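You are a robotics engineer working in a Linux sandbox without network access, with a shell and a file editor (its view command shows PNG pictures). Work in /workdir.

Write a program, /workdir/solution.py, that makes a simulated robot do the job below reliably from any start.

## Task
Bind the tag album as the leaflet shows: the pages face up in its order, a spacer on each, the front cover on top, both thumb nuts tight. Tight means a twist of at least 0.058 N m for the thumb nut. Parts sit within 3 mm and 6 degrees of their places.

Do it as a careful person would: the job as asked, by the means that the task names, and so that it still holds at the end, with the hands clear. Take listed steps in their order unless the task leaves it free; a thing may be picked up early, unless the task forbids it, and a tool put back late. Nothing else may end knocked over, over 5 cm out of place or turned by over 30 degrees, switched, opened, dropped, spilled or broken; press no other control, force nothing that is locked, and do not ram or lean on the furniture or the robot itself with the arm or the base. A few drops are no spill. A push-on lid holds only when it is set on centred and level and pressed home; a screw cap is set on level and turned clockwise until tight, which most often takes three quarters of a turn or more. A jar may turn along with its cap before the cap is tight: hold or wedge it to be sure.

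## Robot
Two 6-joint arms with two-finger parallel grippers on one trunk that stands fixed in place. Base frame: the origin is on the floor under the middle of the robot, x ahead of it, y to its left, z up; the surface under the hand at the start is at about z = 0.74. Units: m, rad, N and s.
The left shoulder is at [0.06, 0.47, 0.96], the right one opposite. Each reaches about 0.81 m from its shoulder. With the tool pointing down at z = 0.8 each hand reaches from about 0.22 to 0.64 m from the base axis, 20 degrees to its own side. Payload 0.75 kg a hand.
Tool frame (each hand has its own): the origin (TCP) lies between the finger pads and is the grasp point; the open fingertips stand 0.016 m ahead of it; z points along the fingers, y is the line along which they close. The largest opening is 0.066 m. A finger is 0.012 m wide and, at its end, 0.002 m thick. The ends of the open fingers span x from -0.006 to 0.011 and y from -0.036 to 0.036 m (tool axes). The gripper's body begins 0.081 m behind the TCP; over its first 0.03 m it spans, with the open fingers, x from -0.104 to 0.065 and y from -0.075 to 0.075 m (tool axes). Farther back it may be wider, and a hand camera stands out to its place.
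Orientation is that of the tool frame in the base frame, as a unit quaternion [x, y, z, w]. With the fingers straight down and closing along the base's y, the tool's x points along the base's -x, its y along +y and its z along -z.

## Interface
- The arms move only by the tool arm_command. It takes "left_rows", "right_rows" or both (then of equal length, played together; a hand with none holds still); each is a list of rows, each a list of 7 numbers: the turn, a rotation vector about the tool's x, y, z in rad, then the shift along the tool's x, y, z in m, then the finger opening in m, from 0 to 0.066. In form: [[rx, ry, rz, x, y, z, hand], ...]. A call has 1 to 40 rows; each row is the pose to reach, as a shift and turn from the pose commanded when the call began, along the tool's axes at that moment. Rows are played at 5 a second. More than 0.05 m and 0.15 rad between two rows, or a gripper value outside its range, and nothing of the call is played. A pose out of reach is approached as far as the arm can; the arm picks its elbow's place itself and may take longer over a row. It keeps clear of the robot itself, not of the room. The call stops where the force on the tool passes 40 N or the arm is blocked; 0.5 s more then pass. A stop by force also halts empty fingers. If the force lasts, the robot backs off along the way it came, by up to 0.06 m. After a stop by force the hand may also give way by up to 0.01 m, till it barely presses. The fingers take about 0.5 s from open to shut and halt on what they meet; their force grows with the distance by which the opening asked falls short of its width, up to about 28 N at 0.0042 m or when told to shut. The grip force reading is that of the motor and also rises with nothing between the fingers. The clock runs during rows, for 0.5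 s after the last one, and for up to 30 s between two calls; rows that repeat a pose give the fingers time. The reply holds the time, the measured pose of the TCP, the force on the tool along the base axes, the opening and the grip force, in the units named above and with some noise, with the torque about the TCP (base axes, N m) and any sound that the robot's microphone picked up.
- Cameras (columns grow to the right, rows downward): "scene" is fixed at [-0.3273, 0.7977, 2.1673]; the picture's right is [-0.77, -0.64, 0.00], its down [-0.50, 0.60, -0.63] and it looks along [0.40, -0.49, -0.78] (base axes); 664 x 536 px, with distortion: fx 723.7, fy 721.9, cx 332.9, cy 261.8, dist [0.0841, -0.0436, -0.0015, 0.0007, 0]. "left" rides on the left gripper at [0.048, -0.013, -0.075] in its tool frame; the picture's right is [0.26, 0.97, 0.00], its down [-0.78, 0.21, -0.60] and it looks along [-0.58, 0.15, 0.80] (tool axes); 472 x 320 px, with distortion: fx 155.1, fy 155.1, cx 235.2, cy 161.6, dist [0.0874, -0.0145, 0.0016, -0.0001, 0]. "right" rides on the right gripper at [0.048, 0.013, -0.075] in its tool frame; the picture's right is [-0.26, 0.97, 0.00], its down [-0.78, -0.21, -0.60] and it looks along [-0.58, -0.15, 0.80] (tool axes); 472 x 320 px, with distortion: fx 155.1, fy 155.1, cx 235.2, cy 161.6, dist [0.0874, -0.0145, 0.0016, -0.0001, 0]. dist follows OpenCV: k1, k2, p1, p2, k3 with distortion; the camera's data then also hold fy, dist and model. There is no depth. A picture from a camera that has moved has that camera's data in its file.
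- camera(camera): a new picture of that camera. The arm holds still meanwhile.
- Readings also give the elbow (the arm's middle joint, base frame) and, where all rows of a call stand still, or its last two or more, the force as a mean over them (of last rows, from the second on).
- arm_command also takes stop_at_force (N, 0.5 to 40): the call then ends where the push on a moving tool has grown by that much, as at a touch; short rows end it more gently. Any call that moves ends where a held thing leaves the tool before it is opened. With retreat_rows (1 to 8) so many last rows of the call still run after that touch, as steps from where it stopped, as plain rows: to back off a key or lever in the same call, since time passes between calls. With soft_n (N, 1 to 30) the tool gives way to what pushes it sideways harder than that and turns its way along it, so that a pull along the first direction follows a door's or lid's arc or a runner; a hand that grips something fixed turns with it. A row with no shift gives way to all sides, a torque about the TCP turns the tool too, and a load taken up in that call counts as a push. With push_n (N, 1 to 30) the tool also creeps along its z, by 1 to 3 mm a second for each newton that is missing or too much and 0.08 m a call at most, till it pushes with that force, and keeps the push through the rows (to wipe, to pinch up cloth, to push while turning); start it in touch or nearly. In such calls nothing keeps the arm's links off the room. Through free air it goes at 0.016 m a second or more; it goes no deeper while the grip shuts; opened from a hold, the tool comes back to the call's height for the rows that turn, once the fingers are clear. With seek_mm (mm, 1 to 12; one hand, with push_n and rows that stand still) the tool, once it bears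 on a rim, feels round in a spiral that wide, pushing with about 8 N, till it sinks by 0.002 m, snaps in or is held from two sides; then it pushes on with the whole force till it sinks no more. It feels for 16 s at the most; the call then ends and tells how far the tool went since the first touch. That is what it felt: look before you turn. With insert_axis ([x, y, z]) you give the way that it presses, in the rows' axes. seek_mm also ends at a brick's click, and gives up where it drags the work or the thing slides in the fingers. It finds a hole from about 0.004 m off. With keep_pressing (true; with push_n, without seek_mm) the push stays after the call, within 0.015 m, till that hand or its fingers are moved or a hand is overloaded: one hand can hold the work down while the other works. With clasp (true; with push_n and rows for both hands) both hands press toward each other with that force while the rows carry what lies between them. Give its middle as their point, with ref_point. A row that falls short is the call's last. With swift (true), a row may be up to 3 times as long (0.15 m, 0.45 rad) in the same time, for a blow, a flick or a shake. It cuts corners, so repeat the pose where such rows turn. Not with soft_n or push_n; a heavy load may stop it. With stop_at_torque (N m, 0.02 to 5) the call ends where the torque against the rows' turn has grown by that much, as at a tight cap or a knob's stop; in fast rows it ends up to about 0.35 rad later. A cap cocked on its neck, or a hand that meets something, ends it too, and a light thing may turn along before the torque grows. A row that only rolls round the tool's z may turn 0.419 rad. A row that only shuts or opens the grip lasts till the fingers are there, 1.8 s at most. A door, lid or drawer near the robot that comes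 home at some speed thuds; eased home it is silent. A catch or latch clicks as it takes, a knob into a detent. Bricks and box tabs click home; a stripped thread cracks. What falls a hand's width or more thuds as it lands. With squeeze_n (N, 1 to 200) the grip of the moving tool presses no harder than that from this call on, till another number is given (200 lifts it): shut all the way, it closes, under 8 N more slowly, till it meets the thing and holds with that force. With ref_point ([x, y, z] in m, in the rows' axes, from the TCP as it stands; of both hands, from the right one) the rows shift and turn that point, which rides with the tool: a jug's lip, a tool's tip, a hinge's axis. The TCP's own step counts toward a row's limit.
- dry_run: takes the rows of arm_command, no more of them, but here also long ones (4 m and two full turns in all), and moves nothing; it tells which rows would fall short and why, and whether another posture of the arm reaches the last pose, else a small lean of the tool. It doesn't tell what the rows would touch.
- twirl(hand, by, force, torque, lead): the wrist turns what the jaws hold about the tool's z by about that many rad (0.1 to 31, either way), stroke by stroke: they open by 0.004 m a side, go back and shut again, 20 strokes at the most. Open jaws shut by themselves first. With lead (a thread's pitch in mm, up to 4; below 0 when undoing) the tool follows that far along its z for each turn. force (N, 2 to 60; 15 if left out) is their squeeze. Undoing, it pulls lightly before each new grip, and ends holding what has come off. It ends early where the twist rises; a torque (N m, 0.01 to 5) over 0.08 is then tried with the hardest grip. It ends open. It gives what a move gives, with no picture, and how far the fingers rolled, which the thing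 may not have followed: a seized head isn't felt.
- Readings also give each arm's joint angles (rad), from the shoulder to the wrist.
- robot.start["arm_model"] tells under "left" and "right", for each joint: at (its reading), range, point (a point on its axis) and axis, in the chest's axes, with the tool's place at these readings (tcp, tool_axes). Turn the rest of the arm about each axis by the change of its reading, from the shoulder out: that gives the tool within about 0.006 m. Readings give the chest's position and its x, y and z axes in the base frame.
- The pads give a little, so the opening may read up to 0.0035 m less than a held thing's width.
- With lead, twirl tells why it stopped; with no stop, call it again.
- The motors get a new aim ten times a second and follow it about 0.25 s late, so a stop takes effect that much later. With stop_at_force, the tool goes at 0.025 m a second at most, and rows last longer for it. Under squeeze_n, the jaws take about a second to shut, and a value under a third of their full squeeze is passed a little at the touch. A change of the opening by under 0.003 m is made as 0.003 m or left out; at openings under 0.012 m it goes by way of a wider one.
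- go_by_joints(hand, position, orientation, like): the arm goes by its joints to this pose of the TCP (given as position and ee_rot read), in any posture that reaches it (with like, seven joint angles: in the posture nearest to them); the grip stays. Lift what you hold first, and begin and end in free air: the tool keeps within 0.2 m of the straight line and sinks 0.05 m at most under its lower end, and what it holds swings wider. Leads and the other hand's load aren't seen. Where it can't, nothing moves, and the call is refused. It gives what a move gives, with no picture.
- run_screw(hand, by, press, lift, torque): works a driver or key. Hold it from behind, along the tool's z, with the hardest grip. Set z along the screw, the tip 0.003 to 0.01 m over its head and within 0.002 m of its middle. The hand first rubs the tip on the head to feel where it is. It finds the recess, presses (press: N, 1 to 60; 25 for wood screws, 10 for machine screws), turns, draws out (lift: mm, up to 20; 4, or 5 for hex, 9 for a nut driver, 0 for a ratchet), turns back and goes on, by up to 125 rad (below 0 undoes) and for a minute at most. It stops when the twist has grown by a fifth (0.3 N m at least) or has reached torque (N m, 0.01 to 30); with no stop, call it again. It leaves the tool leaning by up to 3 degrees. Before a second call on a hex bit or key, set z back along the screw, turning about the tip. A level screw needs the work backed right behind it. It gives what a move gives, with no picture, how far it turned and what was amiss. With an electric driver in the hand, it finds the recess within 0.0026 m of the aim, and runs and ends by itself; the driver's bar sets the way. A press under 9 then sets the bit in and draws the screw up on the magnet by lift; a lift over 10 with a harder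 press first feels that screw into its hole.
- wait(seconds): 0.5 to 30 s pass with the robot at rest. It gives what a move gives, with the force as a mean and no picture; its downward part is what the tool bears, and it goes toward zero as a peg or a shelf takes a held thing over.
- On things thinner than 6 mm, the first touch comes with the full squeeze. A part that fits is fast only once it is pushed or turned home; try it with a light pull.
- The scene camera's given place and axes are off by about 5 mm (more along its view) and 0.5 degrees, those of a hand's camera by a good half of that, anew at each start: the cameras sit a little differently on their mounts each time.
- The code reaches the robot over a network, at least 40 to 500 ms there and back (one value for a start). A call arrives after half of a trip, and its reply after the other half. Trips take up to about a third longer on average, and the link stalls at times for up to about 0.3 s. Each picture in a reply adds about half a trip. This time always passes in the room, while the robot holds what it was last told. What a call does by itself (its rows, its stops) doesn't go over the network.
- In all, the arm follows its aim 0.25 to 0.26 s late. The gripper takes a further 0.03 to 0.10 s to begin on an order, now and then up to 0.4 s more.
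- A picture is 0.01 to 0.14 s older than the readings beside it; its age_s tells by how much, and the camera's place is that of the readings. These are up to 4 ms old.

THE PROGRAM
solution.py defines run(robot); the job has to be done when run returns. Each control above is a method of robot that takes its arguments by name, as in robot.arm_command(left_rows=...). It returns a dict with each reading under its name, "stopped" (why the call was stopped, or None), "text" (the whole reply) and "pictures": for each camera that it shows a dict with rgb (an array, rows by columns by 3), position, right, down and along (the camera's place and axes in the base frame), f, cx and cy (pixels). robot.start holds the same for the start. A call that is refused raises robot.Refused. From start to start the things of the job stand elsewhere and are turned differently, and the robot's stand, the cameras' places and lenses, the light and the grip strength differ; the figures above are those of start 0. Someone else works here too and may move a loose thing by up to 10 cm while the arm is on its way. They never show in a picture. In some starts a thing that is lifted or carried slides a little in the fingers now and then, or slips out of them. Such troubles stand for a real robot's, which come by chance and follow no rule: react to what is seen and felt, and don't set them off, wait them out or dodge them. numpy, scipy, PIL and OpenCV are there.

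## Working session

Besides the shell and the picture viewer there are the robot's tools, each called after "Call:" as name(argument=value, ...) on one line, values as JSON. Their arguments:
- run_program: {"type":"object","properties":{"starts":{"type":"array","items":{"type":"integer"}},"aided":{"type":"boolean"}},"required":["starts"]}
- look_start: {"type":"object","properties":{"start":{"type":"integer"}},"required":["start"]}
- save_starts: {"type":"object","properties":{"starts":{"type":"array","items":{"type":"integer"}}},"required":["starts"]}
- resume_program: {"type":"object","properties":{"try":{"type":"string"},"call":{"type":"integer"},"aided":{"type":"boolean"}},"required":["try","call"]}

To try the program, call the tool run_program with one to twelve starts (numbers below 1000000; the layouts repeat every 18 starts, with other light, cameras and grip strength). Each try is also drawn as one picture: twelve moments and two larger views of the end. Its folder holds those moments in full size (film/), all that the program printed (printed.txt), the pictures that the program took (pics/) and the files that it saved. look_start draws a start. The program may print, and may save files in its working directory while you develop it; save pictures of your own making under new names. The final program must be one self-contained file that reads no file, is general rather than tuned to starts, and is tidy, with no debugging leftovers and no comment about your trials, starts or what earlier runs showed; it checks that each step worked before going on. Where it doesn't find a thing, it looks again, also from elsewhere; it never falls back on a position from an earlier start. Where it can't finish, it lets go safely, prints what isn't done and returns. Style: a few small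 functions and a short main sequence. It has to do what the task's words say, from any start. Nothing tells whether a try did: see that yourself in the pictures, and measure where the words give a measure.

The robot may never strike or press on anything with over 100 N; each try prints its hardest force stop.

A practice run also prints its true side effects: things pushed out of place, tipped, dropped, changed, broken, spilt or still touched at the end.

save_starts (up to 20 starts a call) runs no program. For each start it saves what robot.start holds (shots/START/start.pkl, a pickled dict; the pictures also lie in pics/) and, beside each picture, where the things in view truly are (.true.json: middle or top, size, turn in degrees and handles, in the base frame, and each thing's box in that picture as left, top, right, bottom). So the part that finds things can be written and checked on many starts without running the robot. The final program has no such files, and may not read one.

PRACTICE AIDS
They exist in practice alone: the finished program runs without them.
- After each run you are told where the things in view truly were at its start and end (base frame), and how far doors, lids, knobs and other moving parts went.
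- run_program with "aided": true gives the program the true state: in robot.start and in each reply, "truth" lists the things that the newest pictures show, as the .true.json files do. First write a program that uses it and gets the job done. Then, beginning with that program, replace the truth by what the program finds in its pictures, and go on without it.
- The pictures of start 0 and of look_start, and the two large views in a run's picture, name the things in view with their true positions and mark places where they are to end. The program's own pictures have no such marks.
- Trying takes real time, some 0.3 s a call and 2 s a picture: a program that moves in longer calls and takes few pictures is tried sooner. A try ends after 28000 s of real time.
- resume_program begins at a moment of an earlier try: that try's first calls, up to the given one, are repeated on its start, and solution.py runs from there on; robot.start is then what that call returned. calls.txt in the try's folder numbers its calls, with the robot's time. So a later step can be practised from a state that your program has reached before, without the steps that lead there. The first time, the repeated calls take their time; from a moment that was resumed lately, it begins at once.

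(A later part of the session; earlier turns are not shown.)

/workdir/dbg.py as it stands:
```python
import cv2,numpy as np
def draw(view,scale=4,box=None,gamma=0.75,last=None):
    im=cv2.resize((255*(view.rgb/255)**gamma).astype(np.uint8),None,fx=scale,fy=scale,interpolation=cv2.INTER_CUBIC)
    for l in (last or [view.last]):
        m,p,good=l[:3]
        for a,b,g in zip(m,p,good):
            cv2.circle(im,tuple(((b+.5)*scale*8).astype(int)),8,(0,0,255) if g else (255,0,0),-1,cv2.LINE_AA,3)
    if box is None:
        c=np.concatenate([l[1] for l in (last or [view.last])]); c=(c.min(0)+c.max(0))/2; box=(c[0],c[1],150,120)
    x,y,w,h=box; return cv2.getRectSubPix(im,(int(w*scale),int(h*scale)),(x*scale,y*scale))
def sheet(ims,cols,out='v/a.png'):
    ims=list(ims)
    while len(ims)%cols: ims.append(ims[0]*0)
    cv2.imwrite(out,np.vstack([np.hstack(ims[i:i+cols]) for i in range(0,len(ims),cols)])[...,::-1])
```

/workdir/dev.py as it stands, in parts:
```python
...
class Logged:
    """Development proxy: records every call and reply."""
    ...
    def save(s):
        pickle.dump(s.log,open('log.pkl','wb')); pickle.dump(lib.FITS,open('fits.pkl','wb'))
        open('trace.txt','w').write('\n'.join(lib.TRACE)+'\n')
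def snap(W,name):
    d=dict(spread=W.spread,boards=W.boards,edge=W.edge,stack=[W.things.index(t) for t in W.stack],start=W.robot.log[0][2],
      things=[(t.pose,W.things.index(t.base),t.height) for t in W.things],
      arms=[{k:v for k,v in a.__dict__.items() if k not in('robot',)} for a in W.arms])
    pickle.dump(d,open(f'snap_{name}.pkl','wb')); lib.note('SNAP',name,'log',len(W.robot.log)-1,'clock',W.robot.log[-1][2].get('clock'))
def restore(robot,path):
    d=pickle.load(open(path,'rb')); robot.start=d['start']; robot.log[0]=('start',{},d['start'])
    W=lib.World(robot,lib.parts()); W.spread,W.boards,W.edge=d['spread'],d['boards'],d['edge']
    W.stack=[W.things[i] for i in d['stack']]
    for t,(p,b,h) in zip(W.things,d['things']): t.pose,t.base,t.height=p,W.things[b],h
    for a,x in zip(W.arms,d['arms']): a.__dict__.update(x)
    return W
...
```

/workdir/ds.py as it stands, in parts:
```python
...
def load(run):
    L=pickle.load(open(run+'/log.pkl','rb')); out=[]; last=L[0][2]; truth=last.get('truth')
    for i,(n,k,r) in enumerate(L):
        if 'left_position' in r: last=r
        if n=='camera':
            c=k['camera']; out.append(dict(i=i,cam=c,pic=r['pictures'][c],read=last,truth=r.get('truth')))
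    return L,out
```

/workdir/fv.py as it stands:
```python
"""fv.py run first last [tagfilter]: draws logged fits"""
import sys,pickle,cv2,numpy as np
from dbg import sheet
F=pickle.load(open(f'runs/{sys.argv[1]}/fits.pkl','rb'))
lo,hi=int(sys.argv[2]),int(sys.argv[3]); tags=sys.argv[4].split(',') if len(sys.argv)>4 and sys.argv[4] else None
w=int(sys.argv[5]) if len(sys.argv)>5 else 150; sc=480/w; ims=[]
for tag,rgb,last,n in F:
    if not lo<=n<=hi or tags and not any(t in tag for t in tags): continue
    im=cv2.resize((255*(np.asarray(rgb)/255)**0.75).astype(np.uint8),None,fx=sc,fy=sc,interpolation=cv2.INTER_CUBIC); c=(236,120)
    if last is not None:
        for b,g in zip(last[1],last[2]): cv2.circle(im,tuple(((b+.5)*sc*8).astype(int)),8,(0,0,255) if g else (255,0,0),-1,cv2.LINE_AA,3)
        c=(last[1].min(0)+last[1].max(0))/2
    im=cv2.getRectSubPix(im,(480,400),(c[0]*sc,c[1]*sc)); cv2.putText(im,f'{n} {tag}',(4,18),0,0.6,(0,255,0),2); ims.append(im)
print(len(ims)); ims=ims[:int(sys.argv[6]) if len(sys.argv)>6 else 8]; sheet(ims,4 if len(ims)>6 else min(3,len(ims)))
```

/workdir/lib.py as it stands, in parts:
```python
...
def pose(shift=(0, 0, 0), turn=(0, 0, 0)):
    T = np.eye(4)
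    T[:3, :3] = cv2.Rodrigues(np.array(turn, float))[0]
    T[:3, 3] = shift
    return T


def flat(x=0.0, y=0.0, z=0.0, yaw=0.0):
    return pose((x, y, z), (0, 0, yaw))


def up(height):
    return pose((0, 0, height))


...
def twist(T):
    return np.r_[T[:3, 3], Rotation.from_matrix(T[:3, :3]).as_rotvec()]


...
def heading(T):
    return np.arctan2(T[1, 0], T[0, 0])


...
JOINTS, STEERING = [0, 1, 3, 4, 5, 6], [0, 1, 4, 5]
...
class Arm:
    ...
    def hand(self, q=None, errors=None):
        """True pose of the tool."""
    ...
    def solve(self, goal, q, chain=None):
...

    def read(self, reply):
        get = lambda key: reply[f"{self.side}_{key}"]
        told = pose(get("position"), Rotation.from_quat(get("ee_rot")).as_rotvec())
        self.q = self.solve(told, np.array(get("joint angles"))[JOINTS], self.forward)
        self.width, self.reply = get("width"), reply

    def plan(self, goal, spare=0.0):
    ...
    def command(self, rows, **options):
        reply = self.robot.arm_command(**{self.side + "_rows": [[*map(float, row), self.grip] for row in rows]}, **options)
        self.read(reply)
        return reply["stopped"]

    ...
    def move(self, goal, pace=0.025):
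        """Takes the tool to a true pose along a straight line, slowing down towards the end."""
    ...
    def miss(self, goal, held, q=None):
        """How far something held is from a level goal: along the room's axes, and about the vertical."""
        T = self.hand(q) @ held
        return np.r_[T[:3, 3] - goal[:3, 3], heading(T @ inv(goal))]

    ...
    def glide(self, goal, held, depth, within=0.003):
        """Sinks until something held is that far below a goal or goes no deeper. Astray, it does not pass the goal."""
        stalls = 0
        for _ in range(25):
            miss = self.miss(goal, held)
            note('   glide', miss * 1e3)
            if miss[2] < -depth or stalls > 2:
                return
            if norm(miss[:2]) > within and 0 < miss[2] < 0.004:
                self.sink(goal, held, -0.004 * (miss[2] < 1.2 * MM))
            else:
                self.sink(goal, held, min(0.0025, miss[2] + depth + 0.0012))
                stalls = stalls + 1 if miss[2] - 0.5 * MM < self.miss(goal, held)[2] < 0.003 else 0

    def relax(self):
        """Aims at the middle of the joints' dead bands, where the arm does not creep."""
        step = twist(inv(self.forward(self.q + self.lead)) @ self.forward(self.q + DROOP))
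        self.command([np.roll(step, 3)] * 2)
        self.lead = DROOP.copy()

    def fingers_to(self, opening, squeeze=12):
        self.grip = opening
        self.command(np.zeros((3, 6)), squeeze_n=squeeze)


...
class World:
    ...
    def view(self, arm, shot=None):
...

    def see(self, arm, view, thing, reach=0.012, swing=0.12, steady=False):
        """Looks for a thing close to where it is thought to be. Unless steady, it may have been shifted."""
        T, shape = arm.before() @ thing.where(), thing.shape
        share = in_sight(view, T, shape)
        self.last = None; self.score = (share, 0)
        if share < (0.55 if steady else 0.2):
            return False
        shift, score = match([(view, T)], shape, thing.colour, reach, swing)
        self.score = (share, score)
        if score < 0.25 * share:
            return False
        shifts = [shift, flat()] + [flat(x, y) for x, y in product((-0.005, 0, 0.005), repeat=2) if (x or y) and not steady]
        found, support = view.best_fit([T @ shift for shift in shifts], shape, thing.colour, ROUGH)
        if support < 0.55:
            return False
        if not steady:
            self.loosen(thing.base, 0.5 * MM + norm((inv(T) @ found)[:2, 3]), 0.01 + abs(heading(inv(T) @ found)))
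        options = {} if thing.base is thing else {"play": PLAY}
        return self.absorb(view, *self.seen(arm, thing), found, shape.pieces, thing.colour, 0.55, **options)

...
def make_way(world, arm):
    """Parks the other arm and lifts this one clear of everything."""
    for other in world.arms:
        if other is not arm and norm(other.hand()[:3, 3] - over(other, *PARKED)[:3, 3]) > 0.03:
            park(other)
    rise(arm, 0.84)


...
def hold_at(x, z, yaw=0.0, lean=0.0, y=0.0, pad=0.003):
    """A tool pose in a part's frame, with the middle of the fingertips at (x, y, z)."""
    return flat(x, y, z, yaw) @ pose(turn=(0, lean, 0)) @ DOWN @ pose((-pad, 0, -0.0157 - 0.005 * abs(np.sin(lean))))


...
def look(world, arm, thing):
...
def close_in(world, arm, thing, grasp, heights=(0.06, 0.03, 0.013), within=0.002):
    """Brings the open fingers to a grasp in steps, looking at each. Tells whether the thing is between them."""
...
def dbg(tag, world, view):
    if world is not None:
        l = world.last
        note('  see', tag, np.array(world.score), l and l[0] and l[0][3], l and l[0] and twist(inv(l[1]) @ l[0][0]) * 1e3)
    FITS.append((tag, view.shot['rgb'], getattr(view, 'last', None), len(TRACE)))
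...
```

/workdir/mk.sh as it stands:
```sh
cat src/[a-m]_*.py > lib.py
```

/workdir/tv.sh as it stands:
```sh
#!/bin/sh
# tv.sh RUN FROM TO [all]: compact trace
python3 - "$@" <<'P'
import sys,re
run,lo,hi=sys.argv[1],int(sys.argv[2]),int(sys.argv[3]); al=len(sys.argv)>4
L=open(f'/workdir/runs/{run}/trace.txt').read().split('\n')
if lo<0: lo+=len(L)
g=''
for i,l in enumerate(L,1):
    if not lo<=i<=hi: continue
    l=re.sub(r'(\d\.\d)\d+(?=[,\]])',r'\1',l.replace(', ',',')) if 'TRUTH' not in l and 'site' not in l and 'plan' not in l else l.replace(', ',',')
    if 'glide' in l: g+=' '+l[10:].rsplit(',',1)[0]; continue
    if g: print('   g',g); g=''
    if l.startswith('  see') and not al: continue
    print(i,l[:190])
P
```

View /workdir/v/a.png

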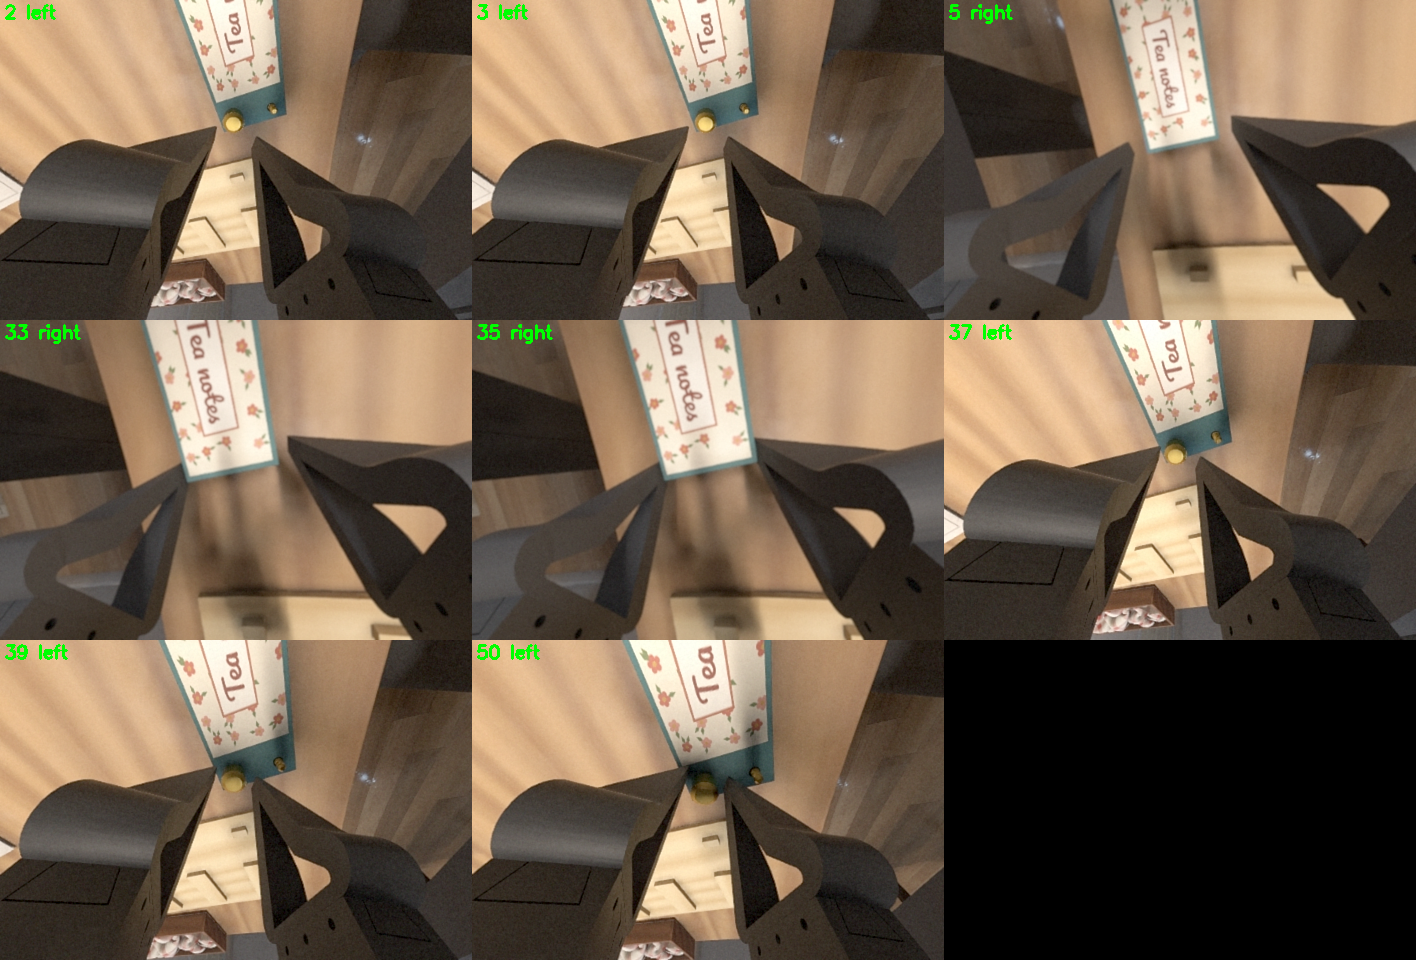

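```bash
cd /workdir; python3 - <<'P'
import re
s=open('src/e_world.py').read()
s=s.replace('''def see(self, arm, view, thing, reach=0.012, swing=0.12, steady=False):''','''def see(self, arm, view, thing, reach=0.012, swing=0.12, steady=False, tint=0.25):''')
s=s.replace("if score < 0.25 * share:","if score < tint * share:")
open('src/e_world.py','w').write(s)
s=open('src/d_arm.py').read()
s=s.replace('''        stalls = 0
        for _ in range(25):''','''        stalls = 0
        for _ in range(30):''')
s=s.replace('''            if miss[2] < -depth or stalls > 2:''','''            if miss[2] < -depth or stalls > 2 or self.reading("wrist_force")[2] > 10:''')
s=s.replace('''    def read(self, reply):
        get = lambda key: reply[f"{self.side}_{key}"]
        told = pose(get("position"), Rotation.from_quat(get("ee_rot")).as_rotvec())
        self.q = self.solve(told, np.array(get("joint angles"))[JOINTS], self.forward)
        self.width, self.reply = get("width"), reply
''','''    def reading(self, key):
        return self.reply[f"{self.side}_{key}"]

    def read(self, reply):
        self.reply = reply
        told = pose(self.reading("position"), Rotation.from_quat(self.reading("ee_rot")).as_rotvec())
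        self.q = self.solve(told, np.array(self.reading("joint angles"))[JOINTS], self.forward)
        self.width = self.reading("width")
''')
open('src/d_arm.py','w').write(s)
P
sh mk.sh
python3 - <<'P'
# distribution of vertical force readings in free moves / glides in earlier runs
import pickle,numpy as np
for r in ('021_start6','021_start3','023_start6'):
    L=pickle.load(open(f'/workdir/runs/{r}/log.pkl','rb'))
    F=[c[s+'_wrist_force'][2] for n,k,c in L if n=='arm_command' for s in('left','right') if s+'_rows' in k]
    print(r,len(F),np.percentile(F,[0,1,10,50,90,97,99,100]).round(1))
P
cat > solution.py <<'E'
import sys
sys.path.insert(0,'/workdir')
from dev import *
from lib import *
def nuts(robot):
    T=robot.log[-1][2].get('truth') or []
    return [(t['name'][:1],t['centre'],t['yaw']) for t in T if t['name'] in('thumb nut','front cover','back cover') and abs(t['centre'][1])<0.1]
def run(robot):
    robot=Logged(robot)
    try:
        W=restore(robot,'/workdir/runs/026_start6/snap_8.pkl'); arm,helper=W.arms; nut=W.things[12]; A=W.album
        arm.move(up(0.04)@arm.hand(),pace=0.01); look(W,arm,A); look(W,arm,nut)
        make_way(W,helper)
        for x,z in ((0.07,0.075),(0.15,0.05),(0.145,0.015)):
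            helper.move(A.pose@hold_at(x,z,0,0.55)); v=W.view(helper); ok=W.see(helper,v,W.stack[-1],tint=0); dbg('brace',W,v); print('brace',ok,W.score,helper.miss(A.pose,inv(hold_at(x,z,0,0.55))).round(4))
        brace=hold_at(0.116,-0.003,0,0.55)
        helper.move(up(0.012)@A.pose@brace,pace=0.01)
        helper.glide(A.pose,inv(brace),0.001); helper.relax(); W.view(helper); print(helper.miss(A.pose,inv(brace)).round(4),helper.reading('wrist_force'),nuts(robot))
        helper.fingers_to(0,8); W.view(helper); print(helper.width,nuts(robot))
        grasp=flat(yaw=heading(A.pose)+1.75+0.785-heading(nut.pose))@hold_at(0,-0.015,pad=0.001)
        arm.grip=0.028
        print(close_in(W,arm,nut,grasp,(0.06,0.03,0.013),0.001),(twist(inv(nut.pose@grasp)@arm.hand())*1e3).round(1),arm.reading('wrist_force')); arm.relax(); snap(W,'braced')
        for k in range(4):
            arm.fingers_to(0.0,25); out=[]; qs=arm.q[5]
            for j in range(6 if k<2 else 12):
                a=0.26 if k<2 else 0.13
                arm.command([[0,0,a/2,0,0,0]]+[[0,0,a,0,0,0]]*3); t=[arm.reply['left_ft_torque'][2]]+[robot.wait(seconds=0.5)['left_ft_torque'][2] for _ in range(2)]
                W.view(arm); out.append((round(float(np.mean(t)),3),nuts(robot)[-1][2]))
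                if 'crack' in str([c[2]['text'] for c in robot.log[-4:]]): out.append('CRACK')
            print(k,arm.width,out,nuts(robot),arm.reply['left_wrist_force'])
            arm.fingers_to(0.026)
            arm.command([[0,0,-a,0,0,0] for a in np.linspace(0,1.56,5)[1:]])
        snap(W,'9')
    except Exception: print(traceback.format_exc()[-600:])
    finally: robot.save()
E
```

```text
021_start6 371 [-6.4 -5.3 -4.2  1.4  3.1  3.7  4.4  6.3]
021_start3 307 [-6.9 -5.7 -4.2  1.7  3.3  4.4  5.6 14.8]
023_start6 44 [-5.7 -5.5 -4.1  1.4  3.3  8.7 10.5 11. ]
```

Call:
resume_program(try="026_start6", call=695, aided=true)

```text
start 6: the program ran to its end; ended at 1619 s after 201 calls; force stops 0; side effects: album yellow is still touched; album green is still touched; album blue is still touched; album cover is still touched; picture: runs/029_start6/film.png
truly, at the start (base frame, m): back cover middle [0.512, -0.055, 0.767], turned -58.0 degrees; album page middle [0.6, 0.259, 0.76], turned -86.0 degrees; spine spacer middle [0.409, 0.116, 0.758], turned -86.0 degrees; album page middle [0.375, -0.377, 0.76], turned -89.0 degrees; spine spacer middle [0.509, 0.123, 0.758], turned -86.0 degrees; album page middle [0.4, 0.245, 0.76], turned -86.0 degrees; spine spacer middle [0.608, 0.129, 0.758], turned -86.0 degrees; album page middle [0.475, -0.376, 0.76], turned -89.0 degrees; spine spacer middle [0.373, -0.247, 0.758], turned -89.0 degrees; album page middle [0.5, 0.252, 0.76], turned -86.0 degrees; spine spacer middle [0.473, -0.246, 0.758], turned -89.0 degrees; front cover middle [0.575, -0.375, 0.757], turned -89.0 degrees; thumb nut middle [0.548, -0.251, 0.755], turned 91.0 degrees; thumb nut middle [0.607, -0.27, 0.755],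 turned -147.0 degrees; cover board middle [0.474, -0.341, 0.748], turned -89.0 degrees; page board middle [0.502, 0.217, 0.748], turned -86.0 degrees
truly, at the end (base frame, m): back cover middle [0.377, -0.043, 0.767], turned -87.0 degrees; album page middle [0.378, -0.042, 0.746], turned -87.0 degrees; spine spacer middle [0.375, 0.015, 0.748], turned -87.0 degrees; album page middle [0.377, -0.042, 0.754], turned -87.0 degrees; spine spacer middle [0.374, 0.013, 0.77], turned -86.0 degrees; album page middle [0.378, -0.043, 0.761], turned -87.0 degrees; spine spacer middle [0.374, 0.014, 0.777], turned 93.0 degrees; album page middle [0.378, -0.043, 0.768], turned -87.0 degrees; spine spacer middle [0.374, 0.015, 0.762], turned 93.0 degrees; album page middle [0.377, -0.043, 0.775], turned -87.0 degrees; spine spacer middle [0.374, 0.014, 0.755], turned 93.0 degrees; front cover middle [0.377, -0.044, 0.781], turned -88.0 degrees; thumb nut middle [0.391, 0.015, 0.789], turned 32.0 degrees; thumb nut middle [0.607, -0.27, 0.755], turned -147.0 degrees; page board middle [0.502, 0.217, 0.748], turned -86.0 degrees; cover board middle [0.474, -0.341, 0.748], turned -89.0 degrees
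brace True (np.float64(1.0), 0.54584139585495) [-0.0012 -0.0018  0.0025  0.0208]
brace True (np.float64(0.5), 0.1685883104801178) [ 0.0003  0.0004 -0.0002  0.0052]
brace True (np.float64(0.35), 0.1521168351173401) [-0.      0.0002  0.0002  0.0044]
[-0.0005 -0.0001  0.0067  0.0127] [0.3, 0.6, 1.4] [('b', [0.375, -0.042, 0.767], -88.0), ('f', [0.376, -0.042, 0.781], -87.0), ('t', [0.389, 0.016, 0.79], 47.0)]
0.0577 [('b', [0.376, -0.042, 0.767], -86.0), ('f', [0.377, -0.041, 0.781], -86.0), ('t', [0.389, 0.016, 0.79], 48.0)]
True [  0.7  -0.6  -1.9  -2.4 -19.3  -6.1] [-4.8, 5.3, 9.0]
0 0.0159 [(0.057, 30.0), (0.043, 15.0), (0.047, 0.0), (0.043, -15.0), (0.067, -31.0), (0.057, -46.0)] [('b', [0.377, -0.042, 0.767], -87.0), ('f', [0.377, -0.042, 0.781], -87.0), ('t', [0.391, 0.015, 0.79], -46.0)] [-2.6, 3.5, 1.6]
1 0.0162 [(0.03, -61.0), (0.03, -75.0), (0.037, -91.0), (0.023, -106.0), (0.053, -121.0), (0.07, -136.0)] [('b', [0.376, -0.042, 0.767], -86.0), ('f', [0.376, -0.042, 0.781], -87.0), ('t', [0.389, 0.016, 0.79], -136.0)] [4.2, -5.5, 4.0]
2 0.0159 [(0.033, -147.0), (0.053, -154.0), (0.073, -161.0), (0.05, -169.0), (0.047, -176.0), (0.067, 177.0), (0.053, 169.0), (0.04, 162.0), (0.053, 154.0), (0.077, 147.0), (0.023, 139.0), (0.053, 131.0)] [('b', [0.377, -0.043, 0.767], -86.0), ('f', [0.376, -0.043, 0.781], -87.0), ('t', [0.39, 0.015, 0.789], 131.0)] [-5.4, 9.2, 1.0]
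3 0.0159 [(0.04, 122.0), (0.043, 115.0), (0.04, 107.0), (0.06, 100.0), (0.047, 93.0), (0.08, 86.0), (0.053, 78.0), (0.06, 71.0), (0.07, 63.0), (0.08, 56.0), (0.067, 48.0), (0.073, 41.0)] [('b', [0.376, -0.042, 0.767], -86.0), ('f', [0.376, -0.043, 0.781], -87.0), ('t', [0.39, 0.016, 0.789], 41.0)] [-1.6, 3.6, 0.2]
```

```bash
cd /workdir; ./tv.sh 029_start6 1 200 all; tail -1 runs/029_start6/calls.txt; python3 - <<'P'
import pickle,cv2,numpy as np,glob
L=pickle.load(open('runs/029_start6/log.pkl','rb'))
ims=[]
for i,(n,k,c) in enumerate(L):
    if n=='camera' and 4<i<56:
        p=c['pictures'][k['camera']]['rgb']; im=cv2.resize((255*(np.asarray(p)/255)**0.7).astype(np.uint8),None,fx=1.0,fy=1.0); cv2.putText(im,f'{i} {k["camera"]}',(4,18),0,0.6,(0,255,0),2); ims.append(im)
ims=ims[:4]+ims[7:9]
while len(ims)%3: ims.append(ims[0]*0)
cv2.imwrite('v/a.png',np.vstack([np.hstack(ims[i:i+3]) for i in range(0,len(ims),3)])[...,::-1])
for i,(n,k,c) in enumerate(L):
    if n=='arm_command' and 9<i<24 and 'right_rows' in k: print(i,c['right_wrist_force'],c['right_position'])
P
cat > solution.py <<'E'
import sys
sys.path.insert(0,'/workdir')
from dev import *
from lib import *
def nuts(robot):
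    T=robot.log[-1][2].get('truth') or []
    return [(t['name'][:1],t['centre'],t['yaw']) for t in T if t['name'] in('thumb nut','front cover','back cover') and abs(t['centre'][1])<0.1]
def run(robot):
    robot=Logged(robot)
    try:
        W=restore(robot,'/workdir/runs/029_start6/snap_9.pkl'); arm,helper=W.arms; nut=W.things[12]; A=W.album
        for k in range(7):
            arm.fingers_to(0.0,25); out=[]; qs=arm.q[5]
            for j in range(6):
                a=0.26
                arm.command([[0,0,a/2,0,0,0]]+[[0,0,a,0,0,0]]*3); t=[arm.reply['left_ft_torque'][2]]+[robot.wait(seconds=0.5)['left_ft_torque'][2] for _ in range(4)]
                W.view(arm); out.append((round(float(np.mean(t)),3),nuts(robot)[-1][2]))
                if 'crack' in str([c[2]['text'] for c in robot.log[-7:]]): out.append('CRACK')
            print(k,len(robot.log),arm.width,out,nuts(robot)[::2],arm.reply['left_wrist_force'])
            arm.fingers_to(0.026)
            arm.command([[0,0,-a,0,0,0] for a in np.linspace(0,1.56,5)[1:]])
        snap(W,'9')
    except Exception: print(traceback.format_exc()[-600:])
    finally: robot.save()
E
```

```text
1   see top [0.5,0.5] 0.93 [-3.1,3.5,1.2,-0.8,8.2,-60.6]
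2   see posts [0.5,0.5] 0.45 [0.7,-0.1,-0.2,-0.1,0.4,13.6]
3   see thumb nut [1.0,0.9] 0.72 [1.2,1.5,-0.6,6.5,3.9,13.2]
4   see brace [1.0,0.5] 0.9 [-1.7,0.4,0.7,-5.3,-3.9,-24.2]
5   see brace [0.5,0.1] 0.98 [-0.8,-0.6,0.2,1.0,-1.8,-3.2]
6   see brace [0.3,0.1] 0.96 [0.3,0.5,0.5,0.9,3.8,-6.9]
   g  0.6,0.4,11.3 0.6,0.6,10.3 1.0,0.9,9.2 0.9,1.1,8.8 1.1,1.3,8.4 1.7,1.2,8.4 1.9,0.2,7.4
14   see thumb nut [1.0,0.9] 0.64 [-1.1,0.8,-0.3,1.6,5.4,23.4]
15   see thumb nut [1.0,0.9] 0.81 [0.4,-0.1,-1.5,7.3,4.9,19.7]
16   see thumb nut [1.0,0.9] 0.8 [-0.7,-0.3,0.2,-4.9,-7.4,34.8]
   g  -1.0,-0.7,12.5 -0.6,0.2,8.9 -0.1,0.7,6.4 -0.5,1.3,2.5 -0.8,0.8,1.2 -0.3,-0.6,7.6 0.6,0.0,3.4 0.6,-0.0,1.9 0.6,-0.3,1.1 0.7,-0.7,1.0 0.3,-0.2,3.8 -0.5,0.0,1.3 -0.3,-0.1,1.2 -0.1,-0.3,1.1 0.4,-0.5,1.0
32   see thumb nut [1.0,0.8] 0.58 [-0.2,0.2,-0.9,-5.8,-8.8,-8.4]
33 SNAP braced log 45 clock 1435.0
34 SNAP 9 log 201 clock 1618.5
35 
896 1618.5 s arm_command
11 [-5.0, -4.1, 3.6] [0.381, -0.1405, 0.7741]
13 [-4.5, -4.0, 2.7] [0.3777, -0.112, 0.7662]
14 [-2.8, -2.6, 3.3] [0.3788, -0.1117, 0.7654]
15 [-3.9, -4.9, 4.7] [0.379, -0.1113, 0.7642]
16 [-1.1, -2.3, 6.0] [0.3791, -0.1111, 0.764]
17 [-5.5, -3.3, 9.2] [0.379, -0.1109, 0.7633]
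18 [-3.4, -2.4, 9.9] [0.3793, -0.111, 0.763]
19 [-4.3, -3.1, 10.4] [0.3794, -0.1121, 0.7624]
20 [0.3, 0.6, 1.4] [0.3794, -0.1122, 0.7619]
22 [-1.4, 0.0, 2.4] [0.3789, -0.1125, 0.7611]
```

View /workdir/v/a.png

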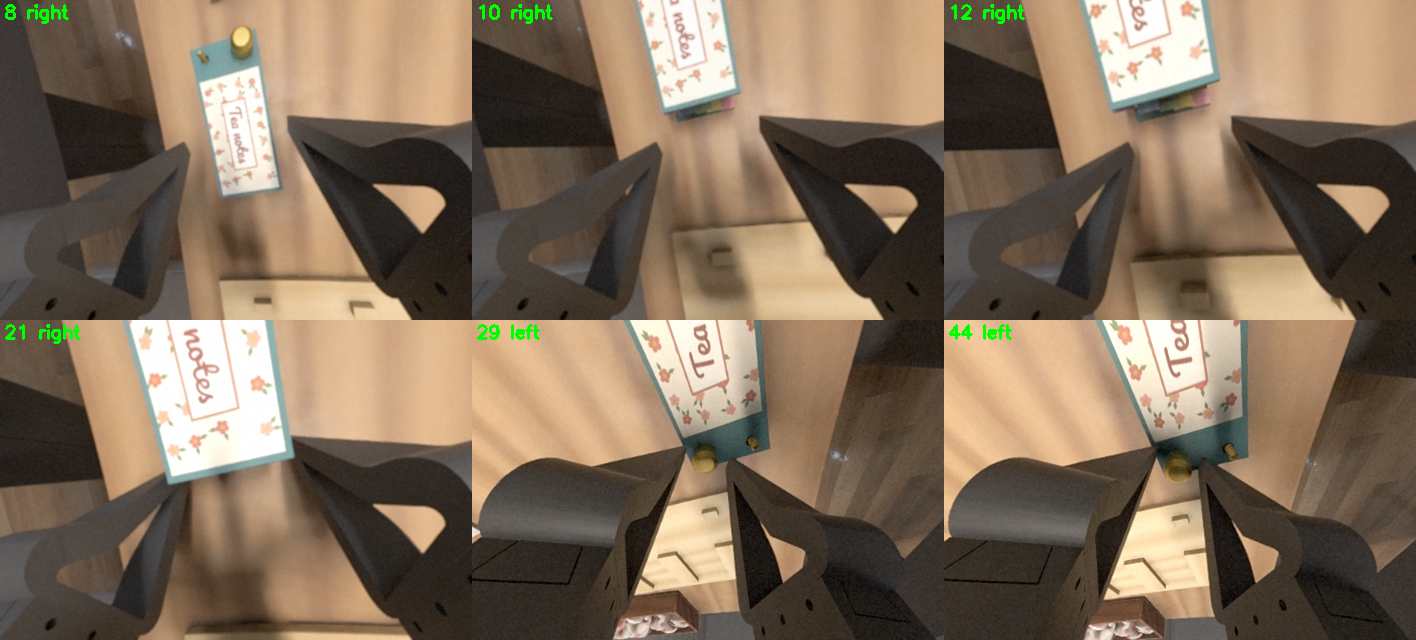

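Call:
resume_program(try="029_start6", call=896, aided=true)

```text
start 6: the program ran to its end; ended at 1951 s after 273 calls; force stops 0; side effects: none; picture: runs/030_start6/film.png
truly, at the start (base frame, m): back cover middle [0.512, -0.055, 0.767], turned -58.0 degrees; album page middle [0.6, 0.259, 0.76], turned -86.0 degrees; spine spacer middle [0.409, 0.116, 0.758], turned -86.0 degrees; album page middle [0.375, -0.377, 0.76], turned -89.0 degrees; spine spacer middle [0.509, 0.123, 0.758], turned -86.0 degrees; album page middle [0.4, 0.245, 0.76], turned -86.0 degrees; spine spacer middle [0.608, 0.129, 0.758], turned -86.0 degrees; album page middle [0.475, -0.376, 0.76], turned -89.0 degrees; spine spacer middle [0.373, -0.247, 0.758], turned -89.0 degrees; album page middle [0.5, 0.252, 0.76], turned -86.0 degrees; spine spacer middle [0.473, -0.246, 0.758], turned -89.0 degrees; front cover middle [0.575, -0.375, 0.757], turned -89.0 degrees; thumb nut middle [0.548, -0.251, 0.755], turned 91.0 degrees; thumb nut middle [0.607, -0.27, 0.755], turned -147.0 degrees; cover board middle [0.474, -0.341, 0.748], turned -89.0 degrees; page board middle [0.502, 0.217, 0.748], turned -86.0 degrees
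truly, at the end (base frame, m): back cover middle [0.373, -0.033, 0.767], turned -59.0 degrees; album page middle [0.374, -0.032, 0.746], turned -59.0 degrees; spine spacer middle [0.344, 0.017, 0.748], turned -59.0 degrees; album page middle [0.373, -0.032, 0.754], turned -59.0 degrees; spine spacer middle [0.344, 0.016, 0.77], turned -59.0 degrees; album page middle [0.373, -0.033, 0.761], turned -60.0 degrees; spine spacer middle [0.344, 0.016, 0.777], turned 121.0 degrees; album page middle [0.374, -0.033, 0.769], turned -59.0 degrees; spine spacer middle [0.343, 0.017, 0.763], turned 121.0 degrees; album page middle [0.372, -0.033, 0.776], turned -60.0 degrees; spine spacer middle [0.343, 0.016, 0.755], turned 120.0 degrees; front cover middle [0.373, -0.034, 0.781], turned -60.0 degrees; thumb nut middle [0.359, 0.025, 0.789], turned -12.0 degrees; thumb nut middle [0.607, -0.27, 0.755], turned -147.0 degrees; page board middle [0.502, 0.217, 0.748], turned -86.0 degrees; cover board middle [0.474, -0.341, 0.748], turned -89.0 degrees
0 38 0.0165 [(0.056, 23.0), (0.058, 9.0), (0.054, -5.0), (0.028, -20.0), (0.064, -35.0), (0.29, -40.0)] [('b', [0.377, -0.042, 0.767], -87.0), ('t', [0.39, 0.015, 0.789], -40.0)] [4.9, -6.0, 4.0]
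1 77 0.0151 [(0.058, -39.0), (0.008, -39.0), (0.262, -40.0), (0.138, -41.0), (0.178, -42.0), (0.276, -43.0)] [('b', [0.381, -0.044, 0.767], -90.0), ('t', [0.398, 0.013, 0.789], -43.0)] [3.7, -4.4, 4.4]
2 116 0.0 [(0.044, -25.0), (0.048, -39.0), (0.116, -42.0), (0.018, -43.0), (0.006, -42.0), (-0.008, -42.0)] [('b', [0.385, -0.043, 0.767], -92.0), ('t', [0.403, 0.013, 0.789], -42.0)] [-1.0, 0.3, 2.0]
3 155 0.0162 [(0.054, 37.0), (0.052, 24.0), (0.084, 10.0), (0.088, -4.0), (0.094, -19.0), (0.102, -34.0)] [('b', [0.373, -0.045, 0.767], -82.0), ('t', [0.382, 0.014, 0.789], -34.0)] [0.1, -1.3, -0.4]
4 194 0.0119 [(0.174, -37.0), (0.056, -36.0), (0.098, -36.0), (0.184, -36.0), (0.106, -34.0), (0.048, -17.0)] [('b', [0.379, -0.032, 0.767], -64.0), ('t', [0.37, 0.027, 0.789], -17.0)] [-3.7, 3.2, 0.1]
5 233 0.0 [(0.034, -13.0), (0.02, -13.0), (0.02, -13.0), (0.022, -13.0), (0.01, -13.0), (0.026, -13.0)] [('b', [0.375, -0.033, 0.767], -60.0), ('t', [0.361, 0.025, 0.789], -13.0)] [2.4, -4.2, -0.9]
6 272 0.0 [(0.022, -12.0), (0.046, -12.0), (0.012, -12.0), (0.018, -12.0), (0.03, -12.0), (0.032, -12.0)] [('b', [0.373, -0.033, 0.767], -59.0), ('t', [0.359, 0.025, 0.789], -12.0)] [2.3, -3.0, 1.0]
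```

```bash
cd /workdir; python3 - <<'P'
import pickle,collections
c=collections.Counter()
for r in ('030_start6','029_start6','021_start6','021_start3','023_start6'):
    L=pickle.load(open(f'runs/{r}/log.pkl','rb'))
    for n,k,x in L:
        c.update(x.keys())
        for l in x['text'].split('\n'):
            if not l.startswith(('left_','right_','clock','chest','left joints','right joints','taken')) and l.strip(): c[r+' '+l[:110]]+=1
print([(k,v) for k,v in c.items() if not k.startswith(('left_','right_'))][:40])
P
python3 fv.py 023_start6 1 400 posts 50 6
```

```text
[('stopped', 1444), ('text', 1444), ('clock', 1112), ('chest position', 1112), ('chest axes', 1112), ('truth', 1444), ('pictures', 1444), ('arm_model', 5), ("left joints allow a turn about the tool's z of", 563), ('taken', 332), ('stopped in row 1 (left hand)', 1), ('030_start6 stopped in row 1 (left hand): the held thing left the tool; the commanded pose is now the measured one', 1), ('stopped in row 1 (right hand)', 1), ('030_start6 stopped in row 1 (right hand): the held thing left the tool; the commanded pose is now the measured one', 1), ("right joints allow a turn about the tool's z of", 304)]
1
```

View /workdir/v/a.png

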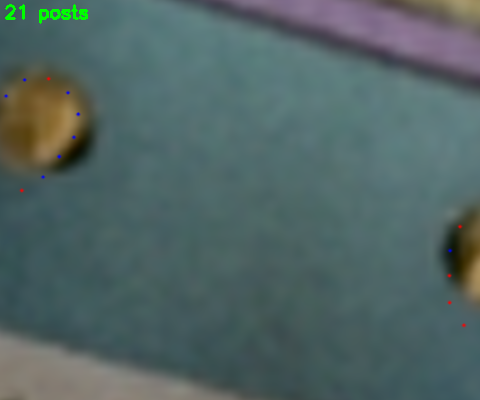

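```bash
cd /workdir; python3 fv.py 029_start6 1 400 nut 48 6; cp v/a.png v/b.png; python3 fv.py 023_start6 1 400 nut,held 48 8;  python3 -c "
import cv2,numpy as np
a,b=cv2.imread('v/b.png'),cv2.imread('v/a.png'); print(a.shape,b.shape)
w=1440
f=lambda x: cv2.resize(x,(w,int(x.shape[0]*w/x.shape[1])))
cv2.imwrite('v/a.png',np.vstack([f(a),f(b)]))"
```

```text
5
13
(800, 1440, 3) (800, 1920, 3)
```

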